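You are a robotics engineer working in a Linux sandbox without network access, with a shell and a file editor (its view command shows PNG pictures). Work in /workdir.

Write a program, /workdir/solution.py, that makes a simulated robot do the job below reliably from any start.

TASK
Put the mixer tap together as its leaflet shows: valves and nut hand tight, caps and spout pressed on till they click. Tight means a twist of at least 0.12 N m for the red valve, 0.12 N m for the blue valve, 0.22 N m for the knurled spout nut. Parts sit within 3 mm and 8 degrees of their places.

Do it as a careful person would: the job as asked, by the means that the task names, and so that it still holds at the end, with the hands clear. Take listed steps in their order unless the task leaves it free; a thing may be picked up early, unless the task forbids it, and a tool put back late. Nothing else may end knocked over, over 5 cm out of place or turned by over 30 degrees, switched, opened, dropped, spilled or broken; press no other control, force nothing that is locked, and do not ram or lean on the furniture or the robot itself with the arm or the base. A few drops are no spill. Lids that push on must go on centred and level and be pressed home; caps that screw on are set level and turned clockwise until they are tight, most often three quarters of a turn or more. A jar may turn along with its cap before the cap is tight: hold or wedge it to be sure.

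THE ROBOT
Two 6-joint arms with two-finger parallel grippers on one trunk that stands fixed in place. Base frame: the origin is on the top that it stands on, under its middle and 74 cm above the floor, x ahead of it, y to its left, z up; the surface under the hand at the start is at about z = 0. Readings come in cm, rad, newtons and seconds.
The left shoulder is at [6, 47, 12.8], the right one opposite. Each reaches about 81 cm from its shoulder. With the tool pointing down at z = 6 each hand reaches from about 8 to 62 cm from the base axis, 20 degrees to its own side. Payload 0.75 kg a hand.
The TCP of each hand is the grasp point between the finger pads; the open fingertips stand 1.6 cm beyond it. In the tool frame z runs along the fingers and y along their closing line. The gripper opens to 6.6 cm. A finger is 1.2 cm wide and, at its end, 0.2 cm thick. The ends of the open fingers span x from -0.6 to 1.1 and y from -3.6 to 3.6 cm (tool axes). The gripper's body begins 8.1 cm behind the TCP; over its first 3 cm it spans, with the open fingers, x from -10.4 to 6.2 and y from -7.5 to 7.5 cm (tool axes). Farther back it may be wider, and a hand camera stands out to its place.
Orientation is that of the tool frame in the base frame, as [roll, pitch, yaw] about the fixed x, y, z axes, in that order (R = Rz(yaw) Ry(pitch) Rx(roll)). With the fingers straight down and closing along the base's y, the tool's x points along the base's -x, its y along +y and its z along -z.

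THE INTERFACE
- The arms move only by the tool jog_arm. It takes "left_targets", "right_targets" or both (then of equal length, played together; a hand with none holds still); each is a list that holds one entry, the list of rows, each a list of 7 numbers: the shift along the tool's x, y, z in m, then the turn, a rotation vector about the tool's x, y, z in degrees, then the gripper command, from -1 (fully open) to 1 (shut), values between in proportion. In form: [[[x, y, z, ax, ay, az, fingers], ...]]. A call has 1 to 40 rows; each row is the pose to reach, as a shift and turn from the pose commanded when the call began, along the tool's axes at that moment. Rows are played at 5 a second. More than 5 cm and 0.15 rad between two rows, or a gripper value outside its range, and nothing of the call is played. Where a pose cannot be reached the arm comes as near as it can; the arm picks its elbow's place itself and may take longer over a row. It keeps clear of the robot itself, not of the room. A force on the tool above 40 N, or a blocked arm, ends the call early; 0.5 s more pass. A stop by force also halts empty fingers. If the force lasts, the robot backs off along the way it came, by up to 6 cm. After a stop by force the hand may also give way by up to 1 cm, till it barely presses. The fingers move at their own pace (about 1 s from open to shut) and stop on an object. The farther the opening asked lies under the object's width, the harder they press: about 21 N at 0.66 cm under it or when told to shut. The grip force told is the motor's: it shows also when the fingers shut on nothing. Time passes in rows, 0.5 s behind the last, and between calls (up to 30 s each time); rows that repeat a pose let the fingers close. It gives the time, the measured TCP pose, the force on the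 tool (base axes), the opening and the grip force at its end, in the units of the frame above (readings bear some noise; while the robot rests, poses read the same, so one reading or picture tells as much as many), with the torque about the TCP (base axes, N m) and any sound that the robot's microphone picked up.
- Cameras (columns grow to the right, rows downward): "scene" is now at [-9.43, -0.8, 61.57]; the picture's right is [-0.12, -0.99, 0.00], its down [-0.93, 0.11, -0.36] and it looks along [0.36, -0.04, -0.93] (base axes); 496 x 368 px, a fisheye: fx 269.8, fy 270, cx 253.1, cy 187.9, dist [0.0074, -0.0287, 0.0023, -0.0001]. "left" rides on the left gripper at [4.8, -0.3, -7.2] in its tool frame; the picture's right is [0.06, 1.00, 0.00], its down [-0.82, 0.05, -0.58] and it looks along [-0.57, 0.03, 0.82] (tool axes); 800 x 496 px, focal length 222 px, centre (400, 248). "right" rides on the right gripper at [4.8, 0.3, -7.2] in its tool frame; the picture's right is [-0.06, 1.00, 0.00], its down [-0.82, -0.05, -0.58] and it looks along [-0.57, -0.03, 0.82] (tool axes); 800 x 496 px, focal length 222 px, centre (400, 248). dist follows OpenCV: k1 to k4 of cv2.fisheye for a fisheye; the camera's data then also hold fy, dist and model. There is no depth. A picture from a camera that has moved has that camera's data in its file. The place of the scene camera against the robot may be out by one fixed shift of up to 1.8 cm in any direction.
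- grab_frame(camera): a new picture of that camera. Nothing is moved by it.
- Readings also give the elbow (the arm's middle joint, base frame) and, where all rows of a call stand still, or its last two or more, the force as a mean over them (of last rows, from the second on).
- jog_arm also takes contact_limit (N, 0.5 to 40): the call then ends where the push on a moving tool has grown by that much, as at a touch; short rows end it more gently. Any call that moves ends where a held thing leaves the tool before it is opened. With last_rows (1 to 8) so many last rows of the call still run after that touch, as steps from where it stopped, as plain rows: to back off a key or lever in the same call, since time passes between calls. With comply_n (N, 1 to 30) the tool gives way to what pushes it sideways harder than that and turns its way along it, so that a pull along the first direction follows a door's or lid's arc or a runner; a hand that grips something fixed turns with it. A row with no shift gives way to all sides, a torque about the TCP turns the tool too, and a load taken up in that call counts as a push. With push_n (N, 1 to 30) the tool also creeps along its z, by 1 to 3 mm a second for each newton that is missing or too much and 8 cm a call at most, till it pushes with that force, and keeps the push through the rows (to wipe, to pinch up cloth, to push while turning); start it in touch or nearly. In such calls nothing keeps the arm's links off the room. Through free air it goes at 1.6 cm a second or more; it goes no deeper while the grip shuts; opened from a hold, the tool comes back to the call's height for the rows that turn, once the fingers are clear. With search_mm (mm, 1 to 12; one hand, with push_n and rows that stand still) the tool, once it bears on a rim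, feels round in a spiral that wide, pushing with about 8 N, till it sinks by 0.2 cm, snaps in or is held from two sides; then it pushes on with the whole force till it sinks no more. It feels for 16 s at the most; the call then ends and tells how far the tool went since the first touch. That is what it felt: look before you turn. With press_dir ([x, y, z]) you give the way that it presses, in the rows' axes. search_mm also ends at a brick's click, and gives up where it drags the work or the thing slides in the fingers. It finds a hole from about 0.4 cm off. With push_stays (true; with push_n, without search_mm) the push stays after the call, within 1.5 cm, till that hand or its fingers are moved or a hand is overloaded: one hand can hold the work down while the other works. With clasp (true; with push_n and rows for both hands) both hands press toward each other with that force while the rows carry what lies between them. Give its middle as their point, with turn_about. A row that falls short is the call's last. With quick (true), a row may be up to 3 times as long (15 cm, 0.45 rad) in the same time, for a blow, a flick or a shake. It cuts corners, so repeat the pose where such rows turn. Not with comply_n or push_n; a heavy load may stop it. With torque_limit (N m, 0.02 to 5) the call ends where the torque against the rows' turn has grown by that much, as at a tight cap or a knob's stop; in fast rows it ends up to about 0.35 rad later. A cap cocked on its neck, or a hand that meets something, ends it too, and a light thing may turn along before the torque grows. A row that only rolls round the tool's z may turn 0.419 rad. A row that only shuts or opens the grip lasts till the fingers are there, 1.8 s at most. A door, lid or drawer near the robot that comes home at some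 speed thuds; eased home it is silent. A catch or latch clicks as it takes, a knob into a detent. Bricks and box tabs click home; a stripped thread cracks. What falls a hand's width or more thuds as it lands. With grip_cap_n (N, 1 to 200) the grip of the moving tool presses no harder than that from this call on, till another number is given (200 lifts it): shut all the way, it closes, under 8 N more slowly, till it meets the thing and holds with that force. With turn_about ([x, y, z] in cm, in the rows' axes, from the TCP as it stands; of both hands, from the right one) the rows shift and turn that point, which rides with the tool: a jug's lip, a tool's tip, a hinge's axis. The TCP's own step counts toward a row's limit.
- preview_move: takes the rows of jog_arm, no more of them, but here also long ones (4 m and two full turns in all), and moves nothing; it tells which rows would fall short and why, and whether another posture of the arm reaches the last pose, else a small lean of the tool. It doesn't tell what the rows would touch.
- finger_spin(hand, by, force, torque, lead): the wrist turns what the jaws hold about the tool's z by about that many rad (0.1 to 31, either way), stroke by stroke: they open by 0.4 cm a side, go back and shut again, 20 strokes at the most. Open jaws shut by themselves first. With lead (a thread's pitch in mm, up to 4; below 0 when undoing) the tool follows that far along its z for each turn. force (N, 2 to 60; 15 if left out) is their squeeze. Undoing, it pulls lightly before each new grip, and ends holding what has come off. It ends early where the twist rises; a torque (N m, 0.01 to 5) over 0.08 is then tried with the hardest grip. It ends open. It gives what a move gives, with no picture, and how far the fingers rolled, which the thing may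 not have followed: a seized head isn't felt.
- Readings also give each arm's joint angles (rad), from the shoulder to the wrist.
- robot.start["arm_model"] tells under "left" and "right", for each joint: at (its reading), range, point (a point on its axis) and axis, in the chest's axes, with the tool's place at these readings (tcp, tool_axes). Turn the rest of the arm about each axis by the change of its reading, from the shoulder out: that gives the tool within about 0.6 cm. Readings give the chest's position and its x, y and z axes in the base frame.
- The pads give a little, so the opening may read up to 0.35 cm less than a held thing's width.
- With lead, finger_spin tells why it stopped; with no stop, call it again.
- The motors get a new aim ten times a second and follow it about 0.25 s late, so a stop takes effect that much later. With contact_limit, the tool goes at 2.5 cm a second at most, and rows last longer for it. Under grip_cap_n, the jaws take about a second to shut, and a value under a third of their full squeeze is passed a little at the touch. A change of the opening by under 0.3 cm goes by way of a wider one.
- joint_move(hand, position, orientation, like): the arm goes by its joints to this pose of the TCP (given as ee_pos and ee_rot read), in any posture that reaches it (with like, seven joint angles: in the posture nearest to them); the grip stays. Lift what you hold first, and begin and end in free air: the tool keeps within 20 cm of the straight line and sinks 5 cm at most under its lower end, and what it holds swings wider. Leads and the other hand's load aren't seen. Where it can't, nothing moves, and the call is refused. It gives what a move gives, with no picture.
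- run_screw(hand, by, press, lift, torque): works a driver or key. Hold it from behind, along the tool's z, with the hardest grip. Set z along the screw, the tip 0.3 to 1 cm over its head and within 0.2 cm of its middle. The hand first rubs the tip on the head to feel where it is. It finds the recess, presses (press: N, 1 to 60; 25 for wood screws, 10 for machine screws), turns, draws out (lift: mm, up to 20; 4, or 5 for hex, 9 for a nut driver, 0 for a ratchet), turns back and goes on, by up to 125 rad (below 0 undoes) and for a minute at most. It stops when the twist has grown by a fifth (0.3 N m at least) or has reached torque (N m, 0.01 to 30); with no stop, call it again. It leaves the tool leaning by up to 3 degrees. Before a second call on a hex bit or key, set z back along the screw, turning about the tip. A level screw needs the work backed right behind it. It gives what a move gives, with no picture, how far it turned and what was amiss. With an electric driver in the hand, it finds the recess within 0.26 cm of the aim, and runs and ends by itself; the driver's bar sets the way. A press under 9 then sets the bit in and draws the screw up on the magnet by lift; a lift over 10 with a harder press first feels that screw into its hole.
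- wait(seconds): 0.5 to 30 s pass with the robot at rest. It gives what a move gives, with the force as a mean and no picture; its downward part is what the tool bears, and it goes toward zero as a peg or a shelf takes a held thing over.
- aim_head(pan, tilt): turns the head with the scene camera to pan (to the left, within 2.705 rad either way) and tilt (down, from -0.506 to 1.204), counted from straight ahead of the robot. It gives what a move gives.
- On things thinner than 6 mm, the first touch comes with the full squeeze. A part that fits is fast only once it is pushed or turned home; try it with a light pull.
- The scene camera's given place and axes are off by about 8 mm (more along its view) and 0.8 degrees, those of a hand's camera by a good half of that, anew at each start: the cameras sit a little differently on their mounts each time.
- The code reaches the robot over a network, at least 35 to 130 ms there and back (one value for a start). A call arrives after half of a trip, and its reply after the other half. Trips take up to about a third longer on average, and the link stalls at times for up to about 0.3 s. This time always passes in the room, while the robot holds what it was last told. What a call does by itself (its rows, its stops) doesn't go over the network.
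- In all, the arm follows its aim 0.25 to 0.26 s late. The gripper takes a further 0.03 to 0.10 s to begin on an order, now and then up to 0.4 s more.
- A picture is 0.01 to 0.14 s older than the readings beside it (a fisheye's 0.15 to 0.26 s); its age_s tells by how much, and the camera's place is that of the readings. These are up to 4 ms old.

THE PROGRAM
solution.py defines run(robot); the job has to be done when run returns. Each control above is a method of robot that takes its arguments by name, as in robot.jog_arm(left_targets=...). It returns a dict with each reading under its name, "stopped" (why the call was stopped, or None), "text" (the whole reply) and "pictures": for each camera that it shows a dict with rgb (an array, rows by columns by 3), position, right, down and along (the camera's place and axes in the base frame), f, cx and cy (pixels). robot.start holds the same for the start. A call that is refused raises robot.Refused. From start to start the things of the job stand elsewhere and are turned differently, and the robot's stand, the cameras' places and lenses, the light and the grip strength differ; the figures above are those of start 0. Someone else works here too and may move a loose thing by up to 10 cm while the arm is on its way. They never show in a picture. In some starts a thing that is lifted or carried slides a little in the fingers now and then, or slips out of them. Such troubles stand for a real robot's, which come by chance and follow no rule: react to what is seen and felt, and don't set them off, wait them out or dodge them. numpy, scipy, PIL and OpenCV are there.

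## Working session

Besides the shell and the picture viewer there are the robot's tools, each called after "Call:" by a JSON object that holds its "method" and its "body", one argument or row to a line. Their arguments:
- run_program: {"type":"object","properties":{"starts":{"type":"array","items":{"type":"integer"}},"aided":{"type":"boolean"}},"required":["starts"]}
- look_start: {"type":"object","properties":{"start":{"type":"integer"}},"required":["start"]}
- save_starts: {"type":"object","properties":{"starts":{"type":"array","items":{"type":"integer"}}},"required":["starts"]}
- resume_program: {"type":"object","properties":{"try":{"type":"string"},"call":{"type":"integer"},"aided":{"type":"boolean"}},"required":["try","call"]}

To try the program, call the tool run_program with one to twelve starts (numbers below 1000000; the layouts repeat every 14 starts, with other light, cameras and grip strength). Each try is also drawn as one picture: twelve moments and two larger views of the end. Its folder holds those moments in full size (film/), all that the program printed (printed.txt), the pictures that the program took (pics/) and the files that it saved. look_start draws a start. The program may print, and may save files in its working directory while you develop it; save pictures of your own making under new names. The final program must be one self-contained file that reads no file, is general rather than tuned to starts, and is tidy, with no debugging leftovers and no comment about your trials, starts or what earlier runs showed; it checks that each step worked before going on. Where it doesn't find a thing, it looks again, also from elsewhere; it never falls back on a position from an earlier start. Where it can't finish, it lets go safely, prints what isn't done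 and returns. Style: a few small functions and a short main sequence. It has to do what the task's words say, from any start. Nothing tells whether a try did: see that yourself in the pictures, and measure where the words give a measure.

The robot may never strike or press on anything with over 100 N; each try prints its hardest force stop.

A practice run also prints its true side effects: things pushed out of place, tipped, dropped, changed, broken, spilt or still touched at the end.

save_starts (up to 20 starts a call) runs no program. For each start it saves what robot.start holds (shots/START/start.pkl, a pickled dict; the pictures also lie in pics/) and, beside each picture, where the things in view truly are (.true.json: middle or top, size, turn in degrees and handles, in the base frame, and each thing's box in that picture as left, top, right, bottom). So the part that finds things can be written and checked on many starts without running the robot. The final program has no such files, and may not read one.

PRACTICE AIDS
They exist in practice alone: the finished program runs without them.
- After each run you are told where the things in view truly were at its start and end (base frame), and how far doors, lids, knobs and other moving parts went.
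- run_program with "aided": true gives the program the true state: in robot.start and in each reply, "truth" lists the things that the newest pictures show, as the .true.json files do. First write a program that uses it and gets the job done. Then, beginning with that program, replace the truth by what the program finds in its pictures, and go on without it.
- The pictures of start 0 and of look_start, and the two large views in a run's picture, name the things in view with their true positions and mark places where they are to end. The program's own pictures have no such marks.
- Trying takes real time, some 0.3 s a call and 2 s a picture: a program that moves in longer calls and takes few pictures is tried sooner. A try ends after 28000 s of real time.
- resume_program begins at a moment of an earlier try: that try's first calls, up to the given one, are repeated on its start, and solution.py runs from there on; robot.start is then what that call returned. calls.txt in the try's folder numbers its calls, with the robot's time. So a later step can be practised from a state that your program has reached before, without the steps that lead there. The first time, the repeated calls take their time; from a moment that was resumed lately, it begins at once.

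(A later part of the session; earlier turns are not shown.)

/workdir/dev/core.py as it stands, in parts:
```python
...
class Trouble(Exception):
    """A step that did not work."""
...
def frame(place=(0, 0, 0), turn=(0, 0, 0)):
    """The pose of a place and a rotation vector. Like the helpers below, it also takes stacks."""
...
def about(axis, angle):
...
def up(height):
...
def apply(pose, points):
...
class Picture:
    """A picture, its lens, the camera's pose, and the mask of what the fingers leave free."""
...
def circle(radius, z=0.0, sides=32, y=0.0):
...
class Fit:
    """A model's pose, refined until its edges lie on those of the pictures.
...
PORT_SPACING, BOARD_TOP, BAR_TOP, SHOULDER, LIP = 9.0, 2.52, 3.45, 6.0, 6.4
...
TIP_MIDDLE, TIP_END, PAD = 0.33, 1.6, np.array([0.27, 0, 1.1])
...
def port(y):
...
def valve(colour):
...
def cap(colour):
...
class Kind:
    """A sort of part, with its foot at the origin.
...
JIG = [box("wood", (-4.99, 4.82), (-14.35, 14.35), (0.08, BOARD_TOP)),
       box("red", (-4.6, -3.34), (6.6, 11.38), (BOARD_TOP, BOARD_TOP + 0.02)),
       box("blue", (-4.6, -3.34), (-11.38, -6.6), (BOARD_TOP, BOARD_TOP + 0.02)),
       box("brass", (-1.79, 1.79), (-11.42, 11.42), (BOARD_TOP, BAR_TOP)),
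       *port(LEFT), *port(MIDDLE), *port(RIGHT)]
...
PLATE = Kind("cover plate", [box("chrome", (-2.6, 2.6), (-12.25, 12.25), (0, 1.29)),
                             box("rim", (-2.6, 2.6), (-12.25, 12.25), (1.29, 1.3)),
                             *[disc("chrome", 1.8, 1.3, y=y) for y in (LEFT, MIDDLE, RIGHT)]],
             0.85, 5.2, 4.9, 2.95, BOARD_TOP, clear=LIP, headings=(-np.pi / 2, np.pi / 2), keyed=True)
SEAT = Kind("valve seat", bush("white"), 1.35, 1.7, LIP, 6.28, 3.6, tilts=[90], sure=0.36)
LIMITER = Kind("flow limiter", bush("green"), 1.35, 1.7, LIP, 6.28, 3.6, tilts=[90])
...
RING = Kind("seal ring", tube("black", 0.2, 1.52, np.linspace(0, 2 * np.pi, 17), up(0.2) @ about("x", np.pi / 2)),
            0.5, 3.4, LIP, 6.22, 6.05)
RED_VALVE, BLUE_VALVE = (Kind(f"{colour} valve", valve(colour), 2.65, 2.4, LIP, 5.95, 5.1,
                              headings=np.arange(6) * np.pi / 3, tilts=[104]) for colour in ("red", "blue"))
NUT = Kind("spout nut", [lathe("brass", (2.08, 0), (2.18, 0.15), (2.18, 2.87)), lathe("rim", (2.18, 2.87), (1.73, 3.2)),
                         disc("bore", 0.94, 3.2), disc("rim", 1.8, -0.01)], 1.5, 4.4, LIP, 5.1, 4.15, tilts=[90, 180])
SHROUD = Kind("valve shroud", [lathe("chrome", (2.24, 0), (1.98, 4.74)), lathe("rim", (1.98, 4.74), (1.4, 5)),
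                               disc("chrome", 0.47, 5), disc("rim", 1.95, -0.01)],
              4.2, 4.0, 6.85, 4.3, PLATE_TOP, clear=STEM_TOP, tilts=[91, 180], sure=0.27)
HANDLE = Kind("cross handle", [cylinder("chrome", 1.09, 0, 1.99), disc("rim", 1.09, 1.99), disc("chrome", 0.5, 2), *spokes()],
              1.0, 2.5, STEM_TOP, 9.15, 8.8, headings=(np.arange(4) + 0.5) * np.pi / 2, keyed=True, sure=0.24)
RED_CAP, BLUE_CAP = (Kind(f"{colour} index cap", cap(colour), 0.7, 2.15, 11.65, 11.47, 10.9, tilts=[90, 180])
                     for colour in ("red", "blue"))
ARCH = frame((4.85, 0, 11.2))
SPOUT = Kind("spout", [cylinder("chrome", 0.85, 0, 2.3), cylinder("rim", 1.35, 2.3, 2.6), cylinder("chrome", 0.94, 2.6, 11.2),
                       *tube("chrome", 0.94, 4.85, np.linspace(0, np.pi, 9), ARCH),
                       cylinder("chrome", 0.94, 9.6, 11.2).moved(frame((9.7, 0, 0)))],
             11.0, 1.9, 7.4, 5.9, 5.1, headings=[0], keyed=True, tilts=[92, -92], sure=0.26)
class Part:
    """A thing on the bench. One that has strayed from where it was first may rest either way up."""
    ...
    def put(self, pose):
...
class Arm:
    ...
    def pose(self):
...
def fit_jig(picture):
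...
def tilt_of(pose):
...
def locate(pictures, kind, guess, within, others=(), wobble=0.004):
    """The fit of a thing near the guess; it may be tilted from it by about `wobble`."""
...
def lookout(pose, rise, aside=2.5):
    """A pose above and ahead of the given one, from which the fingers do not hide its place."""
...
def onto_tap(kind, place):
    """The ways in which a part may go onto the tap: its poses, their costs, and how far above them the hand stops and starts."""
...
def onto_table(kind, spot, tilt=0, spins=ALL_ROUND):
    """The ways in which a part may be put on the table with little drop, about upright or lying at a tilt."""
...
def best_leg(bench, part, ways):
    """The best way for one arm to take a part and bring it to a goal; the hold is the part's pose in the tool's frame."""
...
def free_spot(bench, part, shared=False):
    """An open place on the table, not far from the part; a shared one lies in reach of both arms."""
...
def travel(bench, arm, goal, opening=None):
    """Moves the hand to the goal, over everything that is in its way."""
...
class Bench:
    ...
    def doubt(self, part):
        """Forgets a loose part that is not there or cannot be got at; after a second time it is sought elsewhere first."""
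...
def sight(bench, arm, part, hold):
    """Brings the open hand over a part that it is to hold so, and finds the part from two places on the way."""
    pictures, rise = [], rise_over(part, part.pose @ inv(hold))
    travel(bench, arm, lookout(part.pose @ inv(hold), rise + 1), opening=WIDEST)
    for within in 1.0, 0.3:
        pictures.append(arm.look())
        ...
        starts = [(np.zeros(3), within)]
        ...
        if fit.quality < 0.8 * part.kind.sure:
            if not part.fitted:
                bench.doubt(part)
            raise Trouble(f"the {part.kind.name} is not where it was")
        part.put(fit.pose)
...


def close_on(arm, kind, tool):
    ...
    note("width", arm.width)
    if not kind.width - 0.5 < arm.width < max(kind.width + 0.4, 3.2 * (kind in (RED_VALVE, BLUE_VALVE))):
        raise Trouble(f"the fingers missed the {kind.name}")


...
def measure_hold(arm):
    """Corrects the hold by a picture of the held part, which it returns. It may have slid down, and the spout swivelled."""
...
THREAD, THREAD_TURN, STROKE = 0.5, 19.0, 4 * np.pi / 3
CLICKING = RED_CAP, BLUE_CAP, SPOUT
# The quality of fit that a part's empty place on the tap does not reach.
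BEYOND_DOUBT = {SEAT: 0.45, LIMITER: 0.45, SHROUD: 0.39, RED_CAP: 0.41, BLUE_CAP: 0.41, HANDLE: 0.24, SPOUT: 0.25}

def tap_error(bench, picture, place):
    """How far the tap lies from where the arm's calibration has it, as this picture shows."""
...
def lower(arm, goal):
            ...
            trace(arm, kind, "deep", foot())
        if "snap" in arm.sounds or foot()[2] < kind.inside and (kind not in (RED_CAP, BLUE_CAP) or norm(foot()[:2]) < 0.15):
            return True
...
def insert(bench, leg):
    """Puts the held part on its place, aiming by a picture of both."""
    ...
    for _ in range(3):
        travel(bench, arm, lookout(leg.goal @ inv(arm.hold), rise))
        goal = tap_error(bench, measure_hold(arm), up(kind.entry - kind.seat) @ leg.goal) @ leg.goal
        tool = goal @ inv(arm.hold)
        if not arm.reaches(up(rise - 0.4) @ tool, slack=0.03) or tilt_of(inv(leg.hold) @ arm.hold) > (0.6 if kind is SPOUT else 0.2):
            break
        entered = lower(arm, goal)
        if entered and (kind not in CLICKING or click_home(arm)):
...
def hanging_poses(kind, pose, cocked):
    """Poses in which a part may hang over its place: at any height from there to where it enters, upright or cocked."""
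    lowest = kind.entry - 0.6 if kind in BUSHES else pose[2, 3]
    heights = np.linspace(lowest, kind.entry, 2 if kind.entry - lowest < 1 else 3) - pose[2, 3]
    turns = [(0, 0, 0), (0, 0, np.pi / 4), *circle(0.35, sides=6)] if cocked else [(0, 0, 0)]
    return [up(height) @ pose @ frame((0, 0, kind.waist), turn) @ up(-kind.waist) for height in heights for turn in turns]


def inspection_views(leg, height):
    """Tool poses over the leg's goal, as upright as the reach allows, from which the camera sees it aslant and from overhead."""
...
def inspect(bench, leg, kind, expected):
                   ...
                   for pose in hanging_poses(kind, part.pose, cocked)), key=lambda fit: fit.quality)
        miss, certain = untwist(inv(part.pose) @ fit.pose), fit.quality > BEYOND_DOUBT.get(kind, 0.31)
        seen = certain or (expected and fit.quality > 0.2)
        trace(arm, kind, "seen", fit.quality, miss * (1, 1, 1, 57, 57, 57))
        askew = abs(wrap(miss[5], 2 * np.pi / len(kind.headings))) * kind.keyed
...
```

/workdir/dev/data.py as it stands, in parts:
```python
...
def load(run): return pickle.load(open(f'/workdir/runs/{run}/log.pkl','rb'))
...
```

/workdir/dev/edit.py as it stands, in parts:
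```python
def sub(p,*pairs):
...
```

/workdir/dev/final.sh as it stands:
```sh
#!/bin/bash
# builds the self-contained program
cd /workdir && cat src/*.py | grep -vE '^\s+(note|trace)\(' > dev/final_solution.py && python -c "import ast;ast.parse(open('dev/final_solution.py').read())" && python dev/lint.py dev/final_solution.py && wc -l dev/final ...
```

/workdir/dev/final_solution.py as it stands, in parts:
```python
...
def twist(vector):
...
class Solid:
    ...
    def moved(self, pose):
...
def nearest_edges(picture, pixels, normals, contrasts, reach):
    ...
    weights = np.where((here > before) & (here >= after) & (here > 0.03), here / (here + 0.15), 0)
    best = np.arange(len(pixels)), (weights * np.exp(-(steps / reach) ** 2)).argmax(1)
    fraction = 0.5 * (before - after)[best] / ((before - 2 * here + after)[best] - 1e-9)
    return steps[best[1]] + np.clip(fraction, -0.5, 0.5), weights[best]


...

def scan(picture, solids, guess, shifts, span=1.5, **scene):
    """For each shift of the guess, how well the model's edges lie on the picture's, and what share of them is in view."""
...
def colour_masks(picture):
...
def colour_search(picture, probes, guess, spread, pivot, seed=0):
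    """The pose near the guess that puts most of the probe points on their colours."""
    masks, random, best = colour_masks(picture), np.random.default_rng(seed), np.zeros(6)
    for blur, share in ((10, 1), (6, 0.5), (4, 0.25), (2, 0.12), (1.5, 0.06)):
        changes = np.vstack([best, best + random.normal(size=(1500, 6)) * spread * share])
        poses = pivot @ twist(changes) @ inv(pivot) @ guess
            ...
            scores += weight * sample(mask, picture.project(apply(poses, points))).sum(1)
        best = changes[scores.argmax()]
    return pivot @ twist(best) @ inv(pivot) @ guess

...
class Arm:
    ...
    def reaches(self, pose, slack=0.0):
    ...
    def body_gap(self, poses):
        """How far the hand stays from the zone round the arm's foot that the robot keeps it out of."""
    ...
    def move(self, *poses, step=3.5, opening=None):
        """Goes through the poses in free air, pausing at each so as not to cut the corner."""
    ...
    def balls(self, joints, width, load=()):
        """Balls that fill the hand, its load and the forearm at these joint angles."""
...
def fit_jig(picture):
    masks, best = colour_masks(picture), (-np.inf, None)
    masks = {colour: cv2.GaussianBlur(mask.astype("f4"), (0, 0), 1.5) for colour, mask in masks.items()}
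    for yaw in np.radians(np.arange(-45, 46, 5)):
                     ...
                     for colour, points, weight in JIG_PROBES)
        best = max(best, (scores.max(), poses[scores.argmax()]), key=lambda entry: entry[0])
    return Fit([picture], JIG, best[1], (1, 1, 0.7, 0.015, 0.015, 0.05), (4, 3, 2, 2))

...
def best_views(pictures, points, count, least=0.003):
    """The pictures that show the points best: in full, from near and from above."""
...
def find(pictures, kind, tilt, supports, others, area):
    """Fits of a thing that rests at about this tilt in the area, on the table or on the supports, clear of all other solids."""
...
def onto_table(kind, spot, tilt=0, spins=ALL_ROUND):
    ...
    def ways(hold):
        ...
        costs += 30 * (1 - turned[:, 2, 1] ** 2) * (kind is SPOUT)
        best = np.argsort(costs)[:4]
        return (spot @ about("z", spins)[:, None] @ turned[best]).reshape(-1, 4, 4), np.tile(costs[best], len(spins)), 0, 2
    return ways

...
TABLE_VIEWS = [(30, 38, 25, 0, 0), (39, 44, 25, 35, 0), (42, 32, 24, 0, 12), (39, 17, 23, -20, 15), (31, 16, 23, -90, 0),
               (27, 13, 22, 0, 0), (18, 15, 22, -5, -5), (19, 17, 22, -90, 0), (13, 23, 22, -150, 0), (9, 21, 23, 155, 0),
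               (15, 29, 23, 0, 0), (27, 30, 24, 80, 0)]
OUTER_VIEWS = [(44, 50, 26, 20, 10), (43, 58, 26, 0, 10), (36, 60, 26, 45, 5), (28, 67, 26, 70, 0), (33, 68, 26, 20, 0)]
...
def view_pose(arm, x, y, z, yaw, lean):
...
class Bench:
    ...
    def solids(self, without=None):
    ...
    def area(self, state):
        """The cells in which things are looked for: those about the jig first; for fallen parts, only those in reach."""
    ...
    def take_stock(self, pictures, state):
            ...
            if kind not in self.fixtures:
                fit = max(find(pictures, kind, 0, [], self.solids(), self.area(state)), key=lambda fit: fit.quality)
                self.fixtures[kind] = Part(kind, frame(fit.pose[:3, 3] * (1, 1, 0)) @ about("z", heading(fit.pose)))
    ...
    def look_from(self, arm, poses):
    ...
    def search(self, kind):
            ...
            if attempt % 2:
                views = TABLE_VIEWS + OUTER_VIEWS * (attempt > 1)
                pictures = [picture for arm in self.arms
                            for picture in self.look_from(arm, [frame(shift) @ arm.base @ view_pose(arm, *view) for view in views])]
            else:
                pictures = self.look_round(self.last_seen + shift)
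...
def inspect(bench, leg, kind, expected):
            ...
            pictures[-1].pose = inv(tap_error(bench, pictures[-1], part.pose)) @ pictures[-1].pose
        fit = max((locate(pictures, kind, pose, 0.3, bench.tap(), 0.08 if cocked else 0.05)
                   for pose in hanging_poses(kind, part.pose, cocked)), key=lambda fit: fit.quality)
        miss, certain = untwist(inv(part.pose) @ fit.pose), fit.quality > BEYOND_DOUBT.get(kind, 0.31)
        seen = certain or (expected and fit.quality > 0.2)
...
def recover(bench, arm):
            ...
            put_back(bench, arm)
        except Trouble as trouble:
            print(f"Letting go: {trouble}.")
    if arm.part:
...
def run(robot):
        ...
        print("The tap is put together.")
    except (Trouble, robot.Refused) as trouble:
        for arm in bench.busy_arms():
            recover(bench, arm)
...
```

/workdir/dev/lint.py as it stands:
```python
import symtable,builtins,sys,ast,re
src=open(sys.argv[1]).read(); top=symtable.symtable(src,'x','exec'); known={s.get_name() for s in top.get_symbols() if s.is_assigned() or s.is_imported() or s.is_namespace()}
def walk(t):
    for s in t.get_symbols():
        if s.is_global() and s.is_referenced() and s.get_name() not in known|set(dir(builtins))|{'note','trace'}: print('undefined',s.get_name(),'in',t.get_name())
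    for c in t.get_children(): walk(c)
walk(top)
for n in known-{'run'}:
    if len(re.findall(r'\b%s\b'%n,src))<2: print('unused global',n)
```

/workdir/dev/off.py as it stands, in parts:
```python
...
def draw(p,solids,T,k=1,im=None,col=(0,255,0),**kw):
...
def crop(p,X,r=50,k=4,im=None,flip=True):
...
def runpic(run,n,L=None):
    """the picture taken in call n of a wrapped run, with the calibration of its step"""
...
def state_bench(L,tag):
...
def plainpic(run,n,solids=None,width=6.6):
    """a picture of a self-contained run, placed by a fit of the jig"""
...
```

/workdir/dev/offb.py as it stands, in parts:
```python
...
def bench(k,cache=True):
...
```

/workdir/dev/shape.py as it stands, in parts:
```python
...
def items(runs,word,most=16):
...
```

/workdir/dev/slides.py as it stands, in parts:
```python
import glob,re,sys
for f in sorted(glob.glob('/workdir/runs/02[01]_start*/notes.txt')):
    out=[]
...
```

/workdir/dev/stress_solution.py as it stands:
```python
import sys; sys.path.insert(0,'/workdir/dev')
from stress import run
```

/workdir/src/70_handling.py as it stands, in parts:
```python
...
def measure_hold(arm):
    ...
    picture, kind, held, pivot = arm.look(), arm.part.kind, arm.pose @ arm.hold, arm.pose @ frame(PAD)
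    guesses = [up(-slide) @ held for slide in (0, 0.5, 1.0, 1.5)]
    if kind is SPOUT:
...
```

View /workdir/tmp/m1.png

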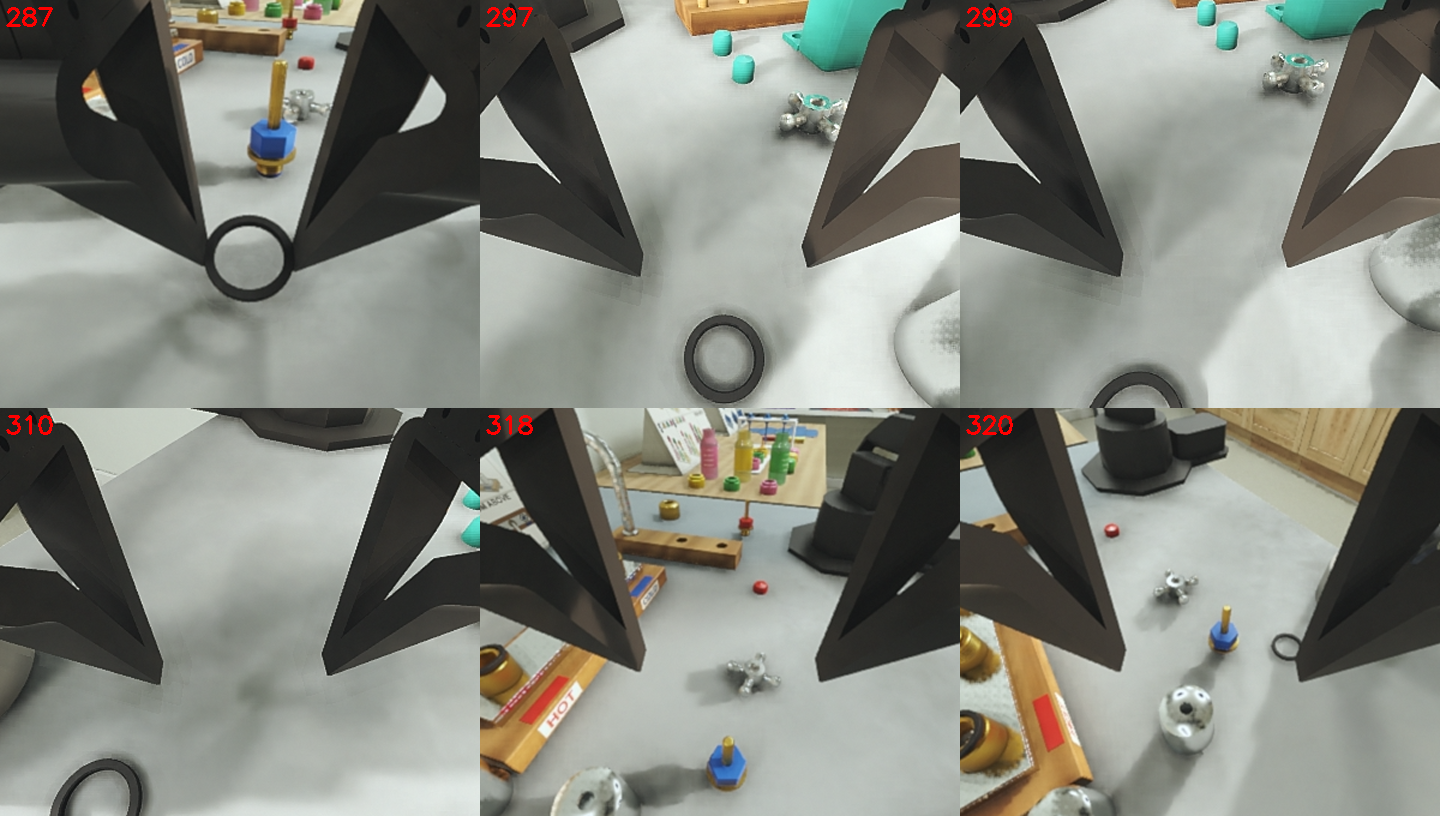

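```bash
cd /workdir/dev; export OMP_NUM_THREADS=1 OPENBLAS_NUM_THREADS=1; cat > /tmp/e.py <<'E'
import sys; sys.path.insert(0,'/workdir/dev')
from edit import sub
sub('src/30_models.py',
('''RED_VALVE, BLUE_VALVE = (Kind(f"{colour} valve", valve(colour), 2.65, 2.4, LIP, 5.95, 5.1,
                              headings=np.arange(6) * np.pi / 3, tilts=[104]) for colour in ("red", "blue"))
''','''VALVES = RED_VALVE, BLUE_VALVE = [Kind(f"{colour} valve", valve(colour), 2.65, 2.4, LIP, 5.95, 5.1,
                                       headings=np.arange(6) * np.pi / 3, tilts=[104]) for colour in ("red", "blue")]
'''),
('''RED_CAP, BLUE_CAP = (Kind(f"{colour} index cap", cap(colour), 0.7, 2.15, 11.65, 11.47, 10.9, tilts=[90, 180])
                     for colour in ("red", "blue"))
''','''CAPS = RED_CAP, BLUE_CAP = [Kind(f"{colour} index cap", cap(colour), 0.7, 2.15, 11.65, 11.47, 10.9, tilts=[90, 180])
                            for colour in ("red", "blue")]
'''))
sub('src/70_handling.py',
('3.2 * (kind in (RED_VALVE, BLUE_VALVE))','3.2 * (kind in VALVES)'),
('''            if not part.fitted:
                bench.doubt(part)
''','''            if not part.turned:
                bench.doubt(part)
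'''))
sub('src/80_assembly.py',
('CLICKING = RED_CAP, BLUE_CAP, SPOUT','CLICKING = *CAPS, SPOUT'),
('(kind not in (RED_CAP, BLUE_CAP) or','(kind not in CAPS or'),
('''BEYOND_DOUBT = {SEAT: 0.45, LIMITER: 0.45, SHROUD: 0.39, RED_CAP: 0.41, BLUE_CAP: 0.41, HANDLE: 0.24, SPOUT: 0.25}''',
 '''BEYOND_DOUBT = {PLATE: 0.31, SEAT: 0.45, LIMITER: 0.45, RING: 0.31, RED_VALVE: 0.37, BLUE_VALVE: 0.37, NUT: 0.37, SHROUD: 0.39,
                HANDLE: 0.24, RED_CAP: 0.41, BLUE_CAP: 0.41, SPOUT: 0.25}'''),
('''        travel(bench, arm, lookout(leg.goal @ inv(arm.hold), rise))
        goal = tap_error(bench, measure_hold(arm), up(kind.entry - kind.seat) @ leg.goal) @ leg.goal
        tool = goal @ inv(arm.hold)
''','''        travel(bench, arm, lookout(leg.goal @ inv(arm.hold), rise))
        goal = tap_error(bench, measure_hold(arm), up(kind.entry - kind.seat) @ leg.goal) @ leg.goal
        tool = goal @ inv(arm.hold)
        if arm.width < kind.width - 0.6:
            raise Trouble(f"the {kind.name} has slid in the fingers")
'''),
('''    """Poses in which a part may hang over its place: at any height from there to where it enters, upright or cocked."""
''','''    """Poses in which a part may hang over its place: at any height from there to where it enters, upright or cocked.

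    A valve may also lie across its port.
    """
'''),
('''    return [up(height) @ pose @ frame((0, 0, kind.waist), turn) @ up(-kind.waist) for height in heights for turn in turns]
''','''    poses = [up(height) @ pose @ frame((0, 0, kind.waist), turn) @ up(-kind.waist) for height in heights for turn in turns]
    if cocked and kind in VALVES:
        poses += [frame((*pose[:2, 3], LIP + 1.15), turn) @ up(-1.6) for tilt in (0.9, 1.25, 1.6) for turn in circle(tilt, sides=12)]
    return poses
'''),
('''fit.quality > BEYOND_DOUBT.get(kind, 0.31)
        seen = certain or (expected and fit.quality > 0.2)
''','''fit.quality > BEYOND_DOUBT[kind]
        seen = certain or (expected and cocked and fit.quality > 0.2)
'''))
E
python /tmp/e.py; cd ..; ./build.sh; cd dev; cat > offq.py <<'E'
from off import *
from core import *
tap=[*JIG,*Part(PLATE,up(BOARD_TOP)@about('z',0)).solids,*[s for y in (9,0,-9) for s in Part(RING,frame((0,y,6.05))).solids]]
P=[plainpic('023_start108',n,tap) for n in (588,590,594,596,622)]
kind=RED_VALVE; pose=frame((0,9,5.6))
for pics in P[:2],P[2:4],P[:4],P[1:5]:
    t=time.time(); F=sorted((locate(pics,kind,h,.3,tap,.08) for h in hanging_poses(kind,pose,True)),key=lambda f:-f.quality)
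    print(round(time.time()-t,1),[(round(f.quality,2),apply(f.pose,[(0,0,3.3)]).round(1).tolist(),np.degrees(tilt_of(f.pose)).round()) for f in F[:3]])
E
timeout 500 python -u offq.py
```

```text
1703 dev/core.py
2.7 [(np.float64(0.46), [[-1.3, 8.5, 8.1]], np.float64(72.0)), (np.float64(0.44), [[-1.4, 8.5, 7.5]], np.float64(92.0)), (np.float64(0.44), [[-1.3, 8.5, 8.1]], np.float64(72.0))]
2.8 [(np.float64(0.45), [[-1.3, 8.4, 8.2]], np.float64(71.0)), (np.float64(0.44), [[-1.2, 8.5, 7.8]], np.float64(82.0)), (np.float64(0.42), [[-1.3, 8.5, 7.7]], np.float64(82.0))]
4.6 [(np.float64(0.44), [[-1.3, 8.5, 8.1]], np.float64(73.0)), (np.float64(0.43), [[-1.3, 8.5, 7.6]], np.float64(82.0)), (np.float64(0.42), [[-1.3, 8.5, 8.1]], np.float64(73.0))]
5.6 [(np.float64(0.35), [[-1.3, 8.5, 8.1]], np.float64(72.0)), (np.float64(0.34), [[-1.3, 8.5, 8.0]], np.float64(73.0)), (np.float64(0.33), [[-1.3, 8.5, 7.6]], np.float64(83.0))]
```

```bash
cd /workdir/dev; cat > offq.py <<'E'
from off import *
import collections,re
W=collections.defaultdict(list)
for f in sorted(glob.glob('/workdir/runs/02[01]_start*')):
    run=os.path.basename(f)
    try: L=load(run)
    except Exception as e: continue
    for d in L['pics']:
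        if d['width']<6: W[re.sub(r'[+-]\d+','',d['tag'])].append(round(d['width'],2))
for k,v in W.items(): v=np.sort(v); print(k,len(v),v[:6],v[-3:])
E
timeout 500 python -u offq.py; cd ..; dev/final.sh; awk 'length>130 {print FILENAME": "FNR": "length": "$0}' src/*.py | grep -v 'trace(\|note('
```

```text
plate 31 [2.28 2.29 2.29 2.3  2.3  2.3 ] [5.2  5.2  5.21]
seat 110 [1.55 1.55 1.56 1.56 1.56 1.57] [3.98 3.98 3.98]
limiter 62 [1.54 1.55 1.56 1.56 1.57 1.57] [2.81 2.82 2.82]
ring 158 [3.15 3.15 3.15 3.15 3.16 3.16] [4.47 4.47 4.47]
valve 89 [0.65 0.65 0.67 2.26 2.26 2.27] [3.5  3.51 3.51]
nut 64 [4.19 4.19 4.2  4.2  4.2  4.2 ] [5.54 5.55 5.55]
shroud 89 [4.14 4.15 4.15 4.16 4.16 4.16] [5.5  5.52 5.52]
handle 138 [2.06 2.06 2.06 2.07 2.07 2.07] [3.69 3.69 3.69]
cap 84 [1.98 1.99 1.99 1.99 1.99 2.  ] [3.28 3.3  3.3 ]
spout 53 [1.4  1.78 1.78 1.79 1.79 1.79] [4.23 4.23 4.23]
1681 dev/final_solution.py
src/20_vision.py: 88: 131:         solid.points, solid.planes, solid.middle = apply(pose, self.points), self.planes @ inv(pose), apply(pose, [self.middle])[0]
src/20_vision.py: 227: 131:     strength = np.where(np.isnan(signed), (norm(inner - outer, axis=2) - norm(ahead - behind, axis=2)) / 2, signed).clip(0) / scale
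src/40_arm.py: 8: 135: KEEP_OUT = np.array([(0, 3.3, -2.5, 14.9), (0, -3.3, -2.5, 14.9), (0, 3.4, -8.2, 16.8), (0, -3.4, -8.2, 16.8), (-5.8, 0, -17.2, 19.1)])
src/55_finding.py: 78: 137:     others = [solid.moved(inv(shift @ turned)) for solid in others if norm(solid.middle - pivot[:3, 3]) < solid.radius + kind.radius + 6]
src/60_planning.py: 33: 137:     costs = 0.1 * joints[:, 5] ** 2 + 0.1 / np.maximum(joints[:, 2] - 0.4, 0.01) ** 2 + 8 * np.maximum(1.5 - arm.body_gap(tools), 0) ** 2
src/60_planning.py: 72: 150:         return place @ about("z", spins), 80 * swivels_in_fingers + 20 * leverage, max(kind.inside - kind.seat - 0.4, 0), kind.clear - kind.seat + 1.8
src/60_planning.py: 165: 137:     arm.move(*[pose for pose, last in zip(stops[1:-1], stops) if min(norm(pose - last), norm(pose - goal)) > 0.2], goal, opening=opening)
src/65_bench.py: 11: 138: ALL_PARTS = [PLATE, SPOUT, RED_VALVE, BLUE_VALVE, RED_CAP, BLUE_CAP, LIMITER, NUT, *[RING] * 3, *[HANDLE] * 2, *[SHROUD] * 2, *[SEAT] * 2]
src/65_bench.py: 133: 132:             fits += [locate(best_views(pictures, apply(guess, kind.balls[:, :3]), 5, 0), kind, guess, within, self.solids(), wobble)
src/65_bench.py: 169: 132:                             for picture in self.look_from(arm, [frame(shift) @ arm.base @ view_pose(arm, *view) for view in views])]
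src/70_handling.py: 14: 134:         fit = max((locate(pictures, part.kind, frame(shift) @ part.pose, span, bench.solids(part), wobble) for shift, span in starts),
src/70_handling.py: 124: 132:     """Moves a part to an open place of the table: upright, or on its side, where a second move, by `then` if given, does better."""
src/80_assembly.py: 72: 133:         if not arm.reaches(up(rise - 0.4) @ tool, slack=0.03) or tilt_of(inv(leg.hold) @ arm.hold) > (0.6 if kind is SPOUT else 0.2):
src/80_assembly.py: 107: 133:         poses += [frame((*pose[:2, 3], LIP + 1.15), turn) @ up(-1.6) for tilt in (0.9, 1.25, 1.6) for turn in circle(tilt, sides=12)]
src/80_assembly.py: 117: 131:         views = [lookout(above, rise, aside) for rise, aside in ((0, -2.5), (0, overhead - 1.5), (1.5, overhead - 0.5), (1.5, -1))]
```

```bash
cd /workdir; f=$(grep -l "blue valve did not go in" runs/02[01]_start*/notes.txt); echo $f; grep -n "valve-9" $f | grep -v "hop\|step\|roll" | cut -c1-190 | head -40
```

```text
runs/021_start49/notes.txt
179:390 599s valve-9: STEP blue valve -9.00
180:390 599s valve-9: LEG 0.13 right [-11.99 1.94 0.00] 0.00
181:393 608s valve-9: located 0.62 [0.02 0.01 0.08]
182:395 610s valve-9: located 0.62 [-0.00 -0.00 0.03]
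183:399 616s valve-9: down [0.10 -0.06 -0.05] [-0.10 0.80 2.50]
184:400 617s valve-9: width 2.30
185:400 617s valve-9: grip 2.30 [0.02 0.00 -0.09]
186:403 621s valve-9: hold 0.06 81 [-0.05 0.01 -0.00 -0.01 -0.05 0.01] | true [1.80 1.40 6.40] tilt 1 yaw -48.00
187:403 621s valve-9: tap 0.45 499 [0.06 0.04 0.05]
194:446 674s valve-9: hold 0.23 85 [0.19 -0.05 0.04 -0.05 0.26 0.00] | true [1.70 1.50 7.10] tilt 1 yaw -62.00
195:446 674s valve-9: tap 0.48 476 [0.07 0.00 -0.02]
202:486 722s valve-9: hold 0.24 89 [0.10 -0.03 0.03 0.07 0.00 0.01] | true [1.90 1.80 7.30] tilt 2 yaw -61.00
203:486 722s valve-9: tap 0.48 497 [0.04 0.01 0.03]
210:523 767s valve-9: TROUBLE the blue valve did not go in
211:527 771s valve-9: tap 0.49 645 [0.03 -0.04 0.18]
212:529 772s valve-9: tap 0.47 547 [0.06 0.01 0.10]
213:529 772s valve-9: seen 0.62 [-0.07 -0.00 -0.05 -0.33 0.43 -14.94] | true [0.00 0.00 5.60] tilt 0 yaw -60.00
214:531 778s valve-9: located 0.66 [-0.02 0.07 0.08]
215:533 779s valve-9: located 0.64 [0.01 0.00 0.03]
216:537 784s valve-9: down [-0.17 0.09 -0.01] [1.10 1.10 2.30]
217:538 786s valve-9: width 2.26
219:544 802s valve-9: down [-0.02 -0.10 0.01] [0.30 0.90 3.00]
220:545 803s valve-9: width 2.29
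222:551 817s valve-9: down [0.19 -0.19 -0.23] [0.80 0.60 2.50]
223:552 818s valve-9: width 2.29
225:558 832s valve-9: down [-0.10 -0.08 -0.00] [-0.70 -1.30 1.20]
226:559 833s valve-9: width 2.28
228:565 848s valve-9: down [0.00 -0.06 0.03] [0.50 0.80 3.80]
229:566 849s valve-9: width 2.29
```

```bash
cd /workdir/dev; export OMP_NUM_THREADS=1 OPENBLAS_NUM_THREADS=1; cat > offq.py <<'E'
from off import *
from core import *
ims=[]; L=load('021_start49')
P=[(runpic('021_start49',n,L),BLUE_VALVE) for n in (403,446)]
print([k for k in vars(P[0][0]) if k not in ('image',)])
for p,kind in P:
    held=p.tool@about('y',np.pi)@frame((-.27,0,-1.1-2.65)); pivot=p.tool@frame(PAD)
    R=[]
    for slide in np.arange(0,3.6,.25):
      for yaw in (0,):
        f=Fit([p],kind.solids,up(-slide)@held@about('z',yaw),(0.2,0.06,0.15,0.01,0.04,0.01),(8,6,4,3,2,2),pivot=pivot); R.append((f.quality,slide,f))
    print([(round(q,2),s,f.count) for q,s,f in R]); f=max(R,key=lambda r:r[0])[2]; print(f.pose[:3,3],held[:3,3])
    ims.append(crop(p,apply(p.tool,[(0,0,2)])[0],70,4,draw(p,kind.solids,f.pose,4)))
    ims.append(crop(p,apply(p.tool,[(0,0,2)])[0],70,4,cv2.resize(p.rgb*(.5+.5*p.free[...,None]),None,fx=4,fy=4).astype('u1')))
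cv2.imwrite('../tmp/q.png',np.vstack([np.hstack(ims[:2]),np.hstack(ims[2:])])[:,:,::-1])
E
timeout 500 python -u offq.py
```

```text
['focal', 'centre', 'fisheye', 'pose', 'free', 'rgb', 'data', 'tag', 'hand', 'joints', 'width', 'tool', 'n', 'truth']
[(np.float64(0.05), np.float64(0.0), 79), (np.float64(0.07), np.float64(0.25), 78), (np.float64(0.15), np.float64(0.5), 86), (np.float64(0.15), np.float64(0.75), 86), (np.float64(0.16), np.float64(1.0), 84), (np.float64(0.19), np.float64(1.25), 82), (np.float64(0.52), np.float64(1.5), 89), (np.float64(0.51), np.float64(1.75), 90), (np.float64(0.47), np.float64(2.0), 90), (np.float64(0.41), np.float64(2.25), 89), (np.float64(0.36), np.float64(2.5), 87), (np.float64(0.25), np.float64(2.75), 88), (np.float64(0.23), np.float64(3.0), 85), (np.float64(0.23), np.float64(3.25), 87), (np.float64(0.21), np.float64(3.5), 86)]
[ 1.71 -7.61  6.64] [ 2.01 -7.3   8.22]
[(np.float64(0.25), np.float64(0.0), 86), (np.float64(0.26), np.float64(0.25), 82), (np.float64(0.38), np.float64(0.5), 76), (np.float64(0.41), np.float64(0.75), 76), (np.float64(0.42), np.float64(1.0), 75), (np.float64(0.41), np.float64(1.25), 73), (np.float64(0.41), np.float64(1.5), 75), (np.float64(0.28), np.float64(1.75), 73), (np.float64(0.28), np.float64(2.0), 71), (np.float64(0.27), np.float64(2.25), 73), (np.float64(0.26), np.float64(2.5), 69), (np.float64(0.09), np.float64(2.75), 80), (np.float64(0.11), np.float64(3.0), 84), (np.float64(0.09), np.float64(3.25), 85), (np.float64(0.1), np.float64(3.5), 85)]
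[ 1.78 -7.36  7.2 ] [ 1.72 -7.44  8.21]
```

View /workdir/tmp/q.png

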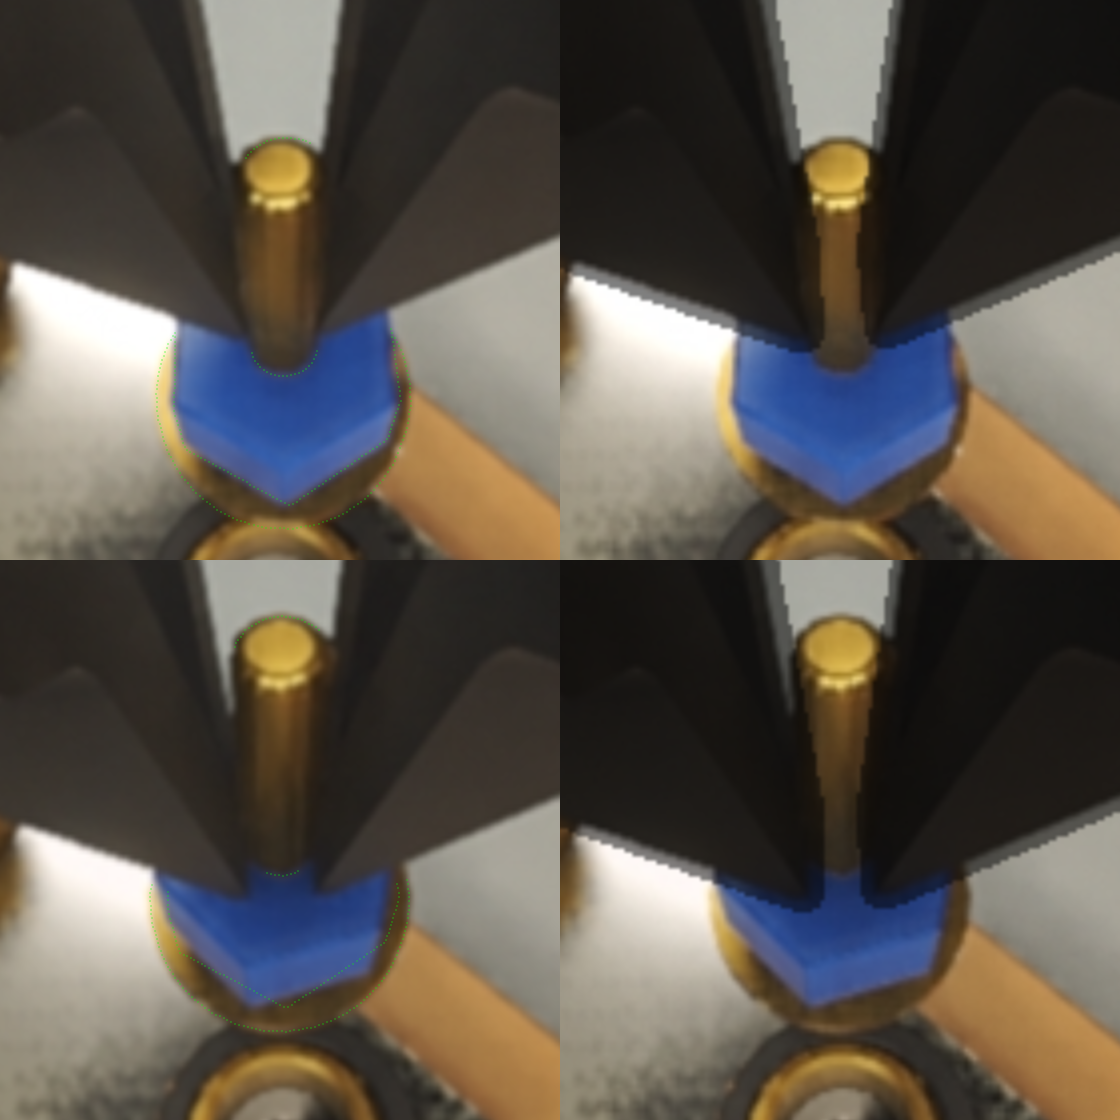

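```bash
cd /workdir/dev; cat > /tmp/e.py <<'E'
import sys; sys.path.insert(0,'/workdir/dev')
from edit import sub
sub('src/70_handling.py',
('for slide in (0, 0.5, 1.0, 1.5)]','for slide in np.arange(0, min(kind.height, 2.6), 0.5)]'),
('''        fit = max((locate(pictures, part.kind, frame(shift) @ part.pose, span, bench.solids(part), wobble) for shift, span in starts),
                  key=lambda fit: fit.quality)
''','''        fit = best(locate(pictures, part.kind, frame(shift) @ part.pose, span, bench.solids(part), wobble)
                   for shift, span in starts)
'''),
('''    """Moves a part to an open place of the table: upright, or on its side, where a second move, by `then` if given, does better."""
''','''    """Moves a part to an open place of the table: upright, or on its side if the next move, `then`, goes better from there."""
'''))
sub('src/20_vision.py',
('''        solid.points, solid.planes, solid.middle = apply(pose, self.points), self.planes @ inv(pose), apply(pose, [self.middle])[0]
''','''        solid.points, solid.middle = apply(pose, self.points), apply(pose, [self.middle])[0]
        solid.planes = self.planes @ inv(pose)
'''),
('''    strength = np.where(np.isnan(signed), (norm(inner - outer, axis=2) - norm(ahead - behind, axis=2)) / 2, signed).clip(0) / scale
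''','''    unsigned = (norm(inner - outer, axis=2) - norm(ahead - behind, axis=2)) / 2
    strength = np.where(np.isnan(signed), unsigned, signed).clip(0) / scale
'''),
('''def scan(picture,''','''def best(fits):
    return max(fits, key=lambda fit: fit.quality)


def scan(picture,'''),
('''    best = np.arange(len(pixels)), (weights * np.exp(-(steps / reach) ** 2)).argmax(1)
    fraction = 0.5 * (before - after)[best] / ((before - 2 * here + after)[best] - 1e-9)
    return steps[best[1]] + np.clip(fraction, -0.5, 0.5), weights[best]
''','''    peaks = np.arange(len(pixels)), (weights * np.exp(-(steps / reach) ** 2)).argmax(1)
    fraction = 0.5 * (before - after)[peaks] / ((before - 2 * here + after)[peaks] - 1e-9)
    return steps[peaks[1]] + np.clip(fraction, -0.5, 0.5), weights[peaks]
'''),
('''    masks, random, best = colour_masks(picture), np.random.default_rng(seed), np.zeros(6)
''','''    masks, random, change = colour_masks(picture), np.random.default_rng(seed), np.zeros(6)
'''),
('np.vstack([best, best + random','np.vstack([change, change + random'),
('''        best = changes[scores.argmax()]
    return pivot @ twist(best) @''','''        change = changes[scores.argmax()]
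    return pivot @ twist(change) @'''))
sub('src/50_calibration.py',
('masks, best = colour_masks(picture), (-np.inf, None)\n    masks = {colour: cv2.GaussianBlur(mask.astype("f4"), (0, 0), 1.5) for colour, mask in masks.items()}',
 'masks = {colour: cv2.GaussianBlur(mask.astype("f4"), (0, 0), 1.5) for colour, mask in colour_masks(picture).items()}\n    peaks = []'),
('''        best = max(best, (scores.max(), poses[scores.argmax()]), key=lambda entry: entry[0])
    return Fit([picture], JIG, best[1], (1,''','''        peaks.append((scores.max(), poses[scores.argmax()]))
    return Fit([picture], JIG, max(peaks, key=lambda peak: peak[0])[1], (1,'''))
sub('src/40_arm.py',
('''(0, 3.4, -8.2, 16.8), (0, -3.4, -8.2, 16.8), (-5.8, 0, -17.2, 19.1)])''','''(0, 3.4, -8.2, 16.8), (0, -3.4, -8.2, 16.8),
                     (-5.8, 0, -17.2, 19.1)])'''))
sub('src/55_finding.py',
('''    others = [solid.moved(inv(shift @ turned)) for solid in others if norm(solid.middle - pivot[:3, 3]) < solid.radius + kind.radius + 6]
''','''    others = [solid.moved(inv(shift @ turned)) for solid in others
              if norm(solid.middle - pivot[:3, 3]) < solid.radius + kind.radius + 6]
'''))
sub('src/60_planning.py',
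('''    costs = 0.1 * joints[:, 5] ** 2 + 0.1 / np.maximum(joints[:, 2] - 0.4, 0.01) ** 2 + 8 * np.maximum(1.5 - arm.body_gap(tools), 0) ** 2
''','''    costs = 0.1 * joints[:, 5] ** 2 + 0.1 / np.maximum(joints[:, 2] - 0.4, 0.01) ** 2
    costs += 8 * np.maximum(1.5 - arm.body_gap(tools), 0) ** 2
'''),
('''        return place @ about("z", spins), 80 * swivels_in_fingers + 20 * leverage, max(kind.inside - kind.seat - 0.4, 0), kind.clear - kind.seat + 1.8
''','''        low, high = max(kind.inside - kind.seat - 0.4, 0), kind.clear - kind.seat + 1.8
        return place @ about("z", spins), 80 * swivels_in_fingers + 20 * leverage, low, high
'''),
('''        best = np.argsort(costs)[:4]
        return (spot @ about("z", spins)[:, None] @ turned[best]).reshape(-1, 4, 4), np.tile(costs[best], len(spins)), 0, 2
''','''        chosen = np.argsort(costs)[:4]
        return (spot @ about("z", spins)[:, None] @ turned[chosen]).reshape(-1, 4, 4), np.tile(costs[chosen], len(spins)), 0, 2
'''),
('''    arm.move(*[pose for pose, last in zip(stops[1:-1], stops) if min(norm(pose - last), norm(pose - goal)) > 0.2], goal, opening=opening)
''','''    corners = [pose for pose, last in zip(stops[1:-1], stops) if min(norm(pose - last), norm(pose - goal)) > 0.2]
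    arm.move(*corners, goal, opening=opening)
'''))
sub('src/65_bench.py',
('ALL_PARTS = [PLATE, SPOUT, RED_VALVE, BLUE_VALVE, RED_CAP, BLUE_CAP, LIMITER,','ALL_PARTS = [PLATE, SPOUT, *VALVES, *CAPS, LIMITER,'),
('fit = max(find(pictures, kind, 0, [], self.solids(), self.area(state)), key=lambda fit: fit.quality)','fit = best(find(pictures, kind, 0, [], self.solids(), self.area(state)))'),
('''            fits += [locate(best_views(pictures, apply(guess, kind.balls[:, :3]), 5, 0), kind, guess, within, self.solids(), wobble)
                     for guess, within, wobble in guesses]
''','''            for guess, within, wobble in guesses:
                views = best_views(pictures, apply(guess, kind.balls[:, :3]), 5, 0)
                fits.append(locate(views, kind, guess, within, self.solids(), wobble))
'''),
('''                views = TABLE_VIEWS + OUTER_VIEWS * (attempt > 1)
                pictures = [picture for arm in self.arms
                            for picture in self.look_from(arm, [frame(shift) @ arm.base @ view_pose(arm, *view) for view in views])]
''','''                views, pictures = TABLE_VIEWS + OUTER_VIEWS * (attempt > 1), []
                for arm in self.arms:
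                    pictures += self.look_from(arm, [frame(shift) @ arm.base @ view_pose(arm, *view) for view in views])
'''))
sub('src/80_assembly.py',
('''        if not arm.reaches(up(rise - 0.4) @ tool, slack=0.03) or tilt_of(inv(leg.hold) @ arm.hold) > (0.6 if kind is SPOUT else 0.2):
''','''        swivelled = tilt_of(inv(leg.hold) @ arm.hold) > (0.6 if kind is SPOUT else 0.2)
        if swivelled or not arm.reaches(up(rise - 0.4) @ tool, slack=0.03):
'''),
('''        poses += [frame((*pose[:2, 3], LIP + 1.15), turn) @ up(-1.6) for tilt in (0.9, 1.25, 1.6) for turn in circle(tilt, sides=12)]
''','''        for tilt in 0.9, 1.25, 1.6:
            poses.extend(frame((*pose[:2, 3], LIP + 1.15), circle(tilt, sides=12)) @ up(-1.6))
'''),
('''        views = [lookout(above, rise, aside) for rise, aside in ((0, -2.5), (0, overhead - 1.5), (1.5, overhead - 0.5), (1.5, -1))]
''','''        views = [lookout(above, *offset) for offset in ((0, -2.5), (0, overhead - 1.5), (1.5, overhead - 0.5), (1.5, -1))]
'''),
('''        fit = max((locate(pictures, kind, pose, 0.3, bench.tap(), 0.08 if cocked else 0.05)
                   for pose in hanging_poses(kind, part.pose, cocked)), key=lambda fit: fit.quality)
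''','''        fit = best(locate(pictures, kind, pose, 0.3, bench.tap(), 0.08 if cocked else 0.05)
                   for pose in hanging_poses(kind, part.pose, cocked))
'''))
sub('src/90_main.py',
('''        except Trouble as trouble:
            print(f"Trying again''','''        except (Trouble, bench.robot.Refused) as trouble:
            print(f"Trying again'''),
('except (Trouble, robot.Refused) as trouble:\n        for','except Exception as trouble:\n        for'))
E
python /tmp/e.py; cd ..; ./build.sh; dev/final.sh; grep -n '\bbest\b' src/*.py; awk 'length>130' dev/final_solution.py; cat dev/lint.py
```

```text
1717 dev/core.py
1695 dev/final_solution.py
src/20_vision.py:217:def best(fits):
src/55_finding.py:56:    """The pictures that show the points best: in full, from near and from above."""
src/60_planning.py:101:    """The best way for one arm to take a part and bring it to a goal; the hold is the part's pose in the tool's frame."""
src/60_planning.py:115:    """The leg that lays a part on its side so that the next one goes best in those ways, with the cost of both."""
src/65_bench.py:95:                fit = best(find(pictures, kind, 0, [], self.solids(), self.area(state)))
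src/70_handling.py:14:        fit = best(locate(pictures, part.kind, frame(shift) @ part.pose, span, bench.solids(part), wobble)
src/80_assembly.py:137:        fit = best(locate(pictures, kind, pose, 0.3, bench.tap(), 0.08 if cocked else 0.05)
import symtable,builtins,sys,ast,re
src=open(sys.argv[1]).read(); top=symtable.symtable(src,'x','exec'); known={s.get_name() for s in top.get_symbols() if s.is_assigned() or s.is_imported() or s.is_namespace()}
def walk(t):
    for s in t.get_symbols():
        if s.is_global() and s.is_referenced() and s.get_name() not in known|set(dir(builtins))|{'note','trace'}: print('undefined',s.get_name(),'in',t.get_name())
    for c in t.get_children(): walk(c)
walk(top)
for n in known-{'run'}:
    if len(re.findall(r'\b%s\b'%n,src))<2: print('unused global',n)
```

```bash
cd /workdir/dev; export OMP_NUM_THREADS=1 OPENBLAS_NUM_THREADS=1; cat offs.py | head -30; cat > offq.py <<'E'
from off import *
from core import *
import json
C.note=lambda *a:print(*a); C.trace=lambda *a,**k:None
f='/workdir/runs/023_start108/pics/004_scene.png'; d=json.load(open(f[:-4]+'.json')); p=Picture({**d,'rgb':cv2.imread(f)[:,:,::-1].copy()})
fit=fit_jig(p); print(fit.quality,fit.pose[:3,3])
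print(plainpic('023_start108',588).q)
L=load('021_start49'); b=state_bench(L,'valve-9')
for a in b.arms: a.robot=None
part=[p for p in b.parts if p.kind is BLUE_VALVE][0]
leg=best_leg(b,part,onto_tap(BLUE_VALVE,frame((0,-9,5.1)))); print(leg.cost,leg.arm.name)
print(len(inspection_views(leg,15)),len(hanging_poses(BLUE_VALVE,frame((0,-9,5.6)),True)),len(hanging_poses(NUT,frame((0,0,4.6)),True)))
part.put(frame((0,-9,LIP+1.15),(1.25,0,0))@up(-1.6))
leg=best_leg(b,part,onto_table(BLUE_VALVE,free_spot(b,part))); print(leg.cost,leg.arm.name,np.degrees(tilt_of(leg.goal)))
for yaw in range(0,360,45):
    part.put(frame((0,-9,LIP+1.15))@about('z',np.radians(yaw))@about('x',1.25)@up(-1.6)); leg=best_leg(b,part,onto_table(BLUE_VALVE,free_spot(b,part))); print(yaw,round(leg.cost,1),leg.arm and leg.arm.name)
E
timeout 250 python -u offq.py
```

```text
"""offline: the survey of wrapped runs against the truth"""
from off import *
from core import *
import collections
C.note=lambda *a:None
KINDS={'cover plate':PLATE,'valve seat':SEAT,'flow limiter':LIMITER,'seal ring':RING,'red valve':RED_VALVE,'blue valve':BLUE_VALVE,'knurled spout nut':NUT,'valve shroud':SHROUD,'cross handle':HANDLE,'red index cap':RED_CAP,'blue index cap':BLUE_CAP,'swan neck spout':SPOUT}
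def survey(run):
    L=load(run); b=state_bench(L,'plate+0'); A={a.name:a for a in b.arms}; P=logpics(run,'survey')
    for p in P: p.arm=A[p.hand]; p.pose=p.arm.pose_at(p.joints)@p.arm.mount
    J=jig_of(int(run.split('start')[1])); T=collections.defaultdict(set)
    for p in P:
        for t in p.truth or []:
            if t['name'] in KINDS: T[KINDS[t['name']]].add(tuple(np.array(t['centre'])-J))
    return b,P,T
if __name__=='__main__':
  for run in sys.argv[1:]:
    t0=time.time(); b,P,T=survey(run); old=b.fixtures; b.parts,b.fixtures,b.clutter=[],{},[]; Q=collections.defaultdict(list); s0=Bench.sightings
    def sg(s,pictures,kind,fallen):
        F=s0(s,pictures,kind,fallen)
        for f in F:
            c=apply(f.pose,[(kind.points.min(0)+kind.points.max(0))/2])[0]; Q[kind].append((f.quality,min([norm((c-t)[:2]) for t in T[kind]] or [9])<.8,c))
        return F
    Bench.sightings=sg; b.take_stock(P,0); Bench.sightings=s0
    bad=[(p.kind.name,p.pose[:2,3].round(1)) for p in b.parts if min(norm((apply(p.pose,[(p.kind.points.min(0)+p.kind.points.max(0))/2])[0]-t)[:2]) for t in T[p.kind] or [np.full(3,99.)])>.8]
    tight=[f'{k.name.split()[-1]} {min([q for q,ok,c in v if ok] or [0]):.2f}/{max([q for q,ok,c in v if not ok] or [0]):.2f}' for k,v in Q.items() if min([q for q,ok,c in v if ok] or [0])-max([q for q,ok,c in v if not ok] or [0])<.12]
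    print(run,'%.0fs'%(time.time()-t0),'missing',[k.name for k in b.missing()],'wrong',bad,'fixtures',np.array([norm((old[k].pose-b.fixtures[k].pose)[:3,3]) for k in old]),*tight,flush=True)
0.3368815186154009 [ 40.18 -12.99   0.42]
0.436594892805048
0.13369167384107358 right
4 52 24
0.9809056283433291 right 1.6197243913524764
0 1.0 right
45 1.2 right
90 1.1 right
135 1.1 right
180 1.1 right
225 1.2 right
270 1.0 right
315 0.8 right
```

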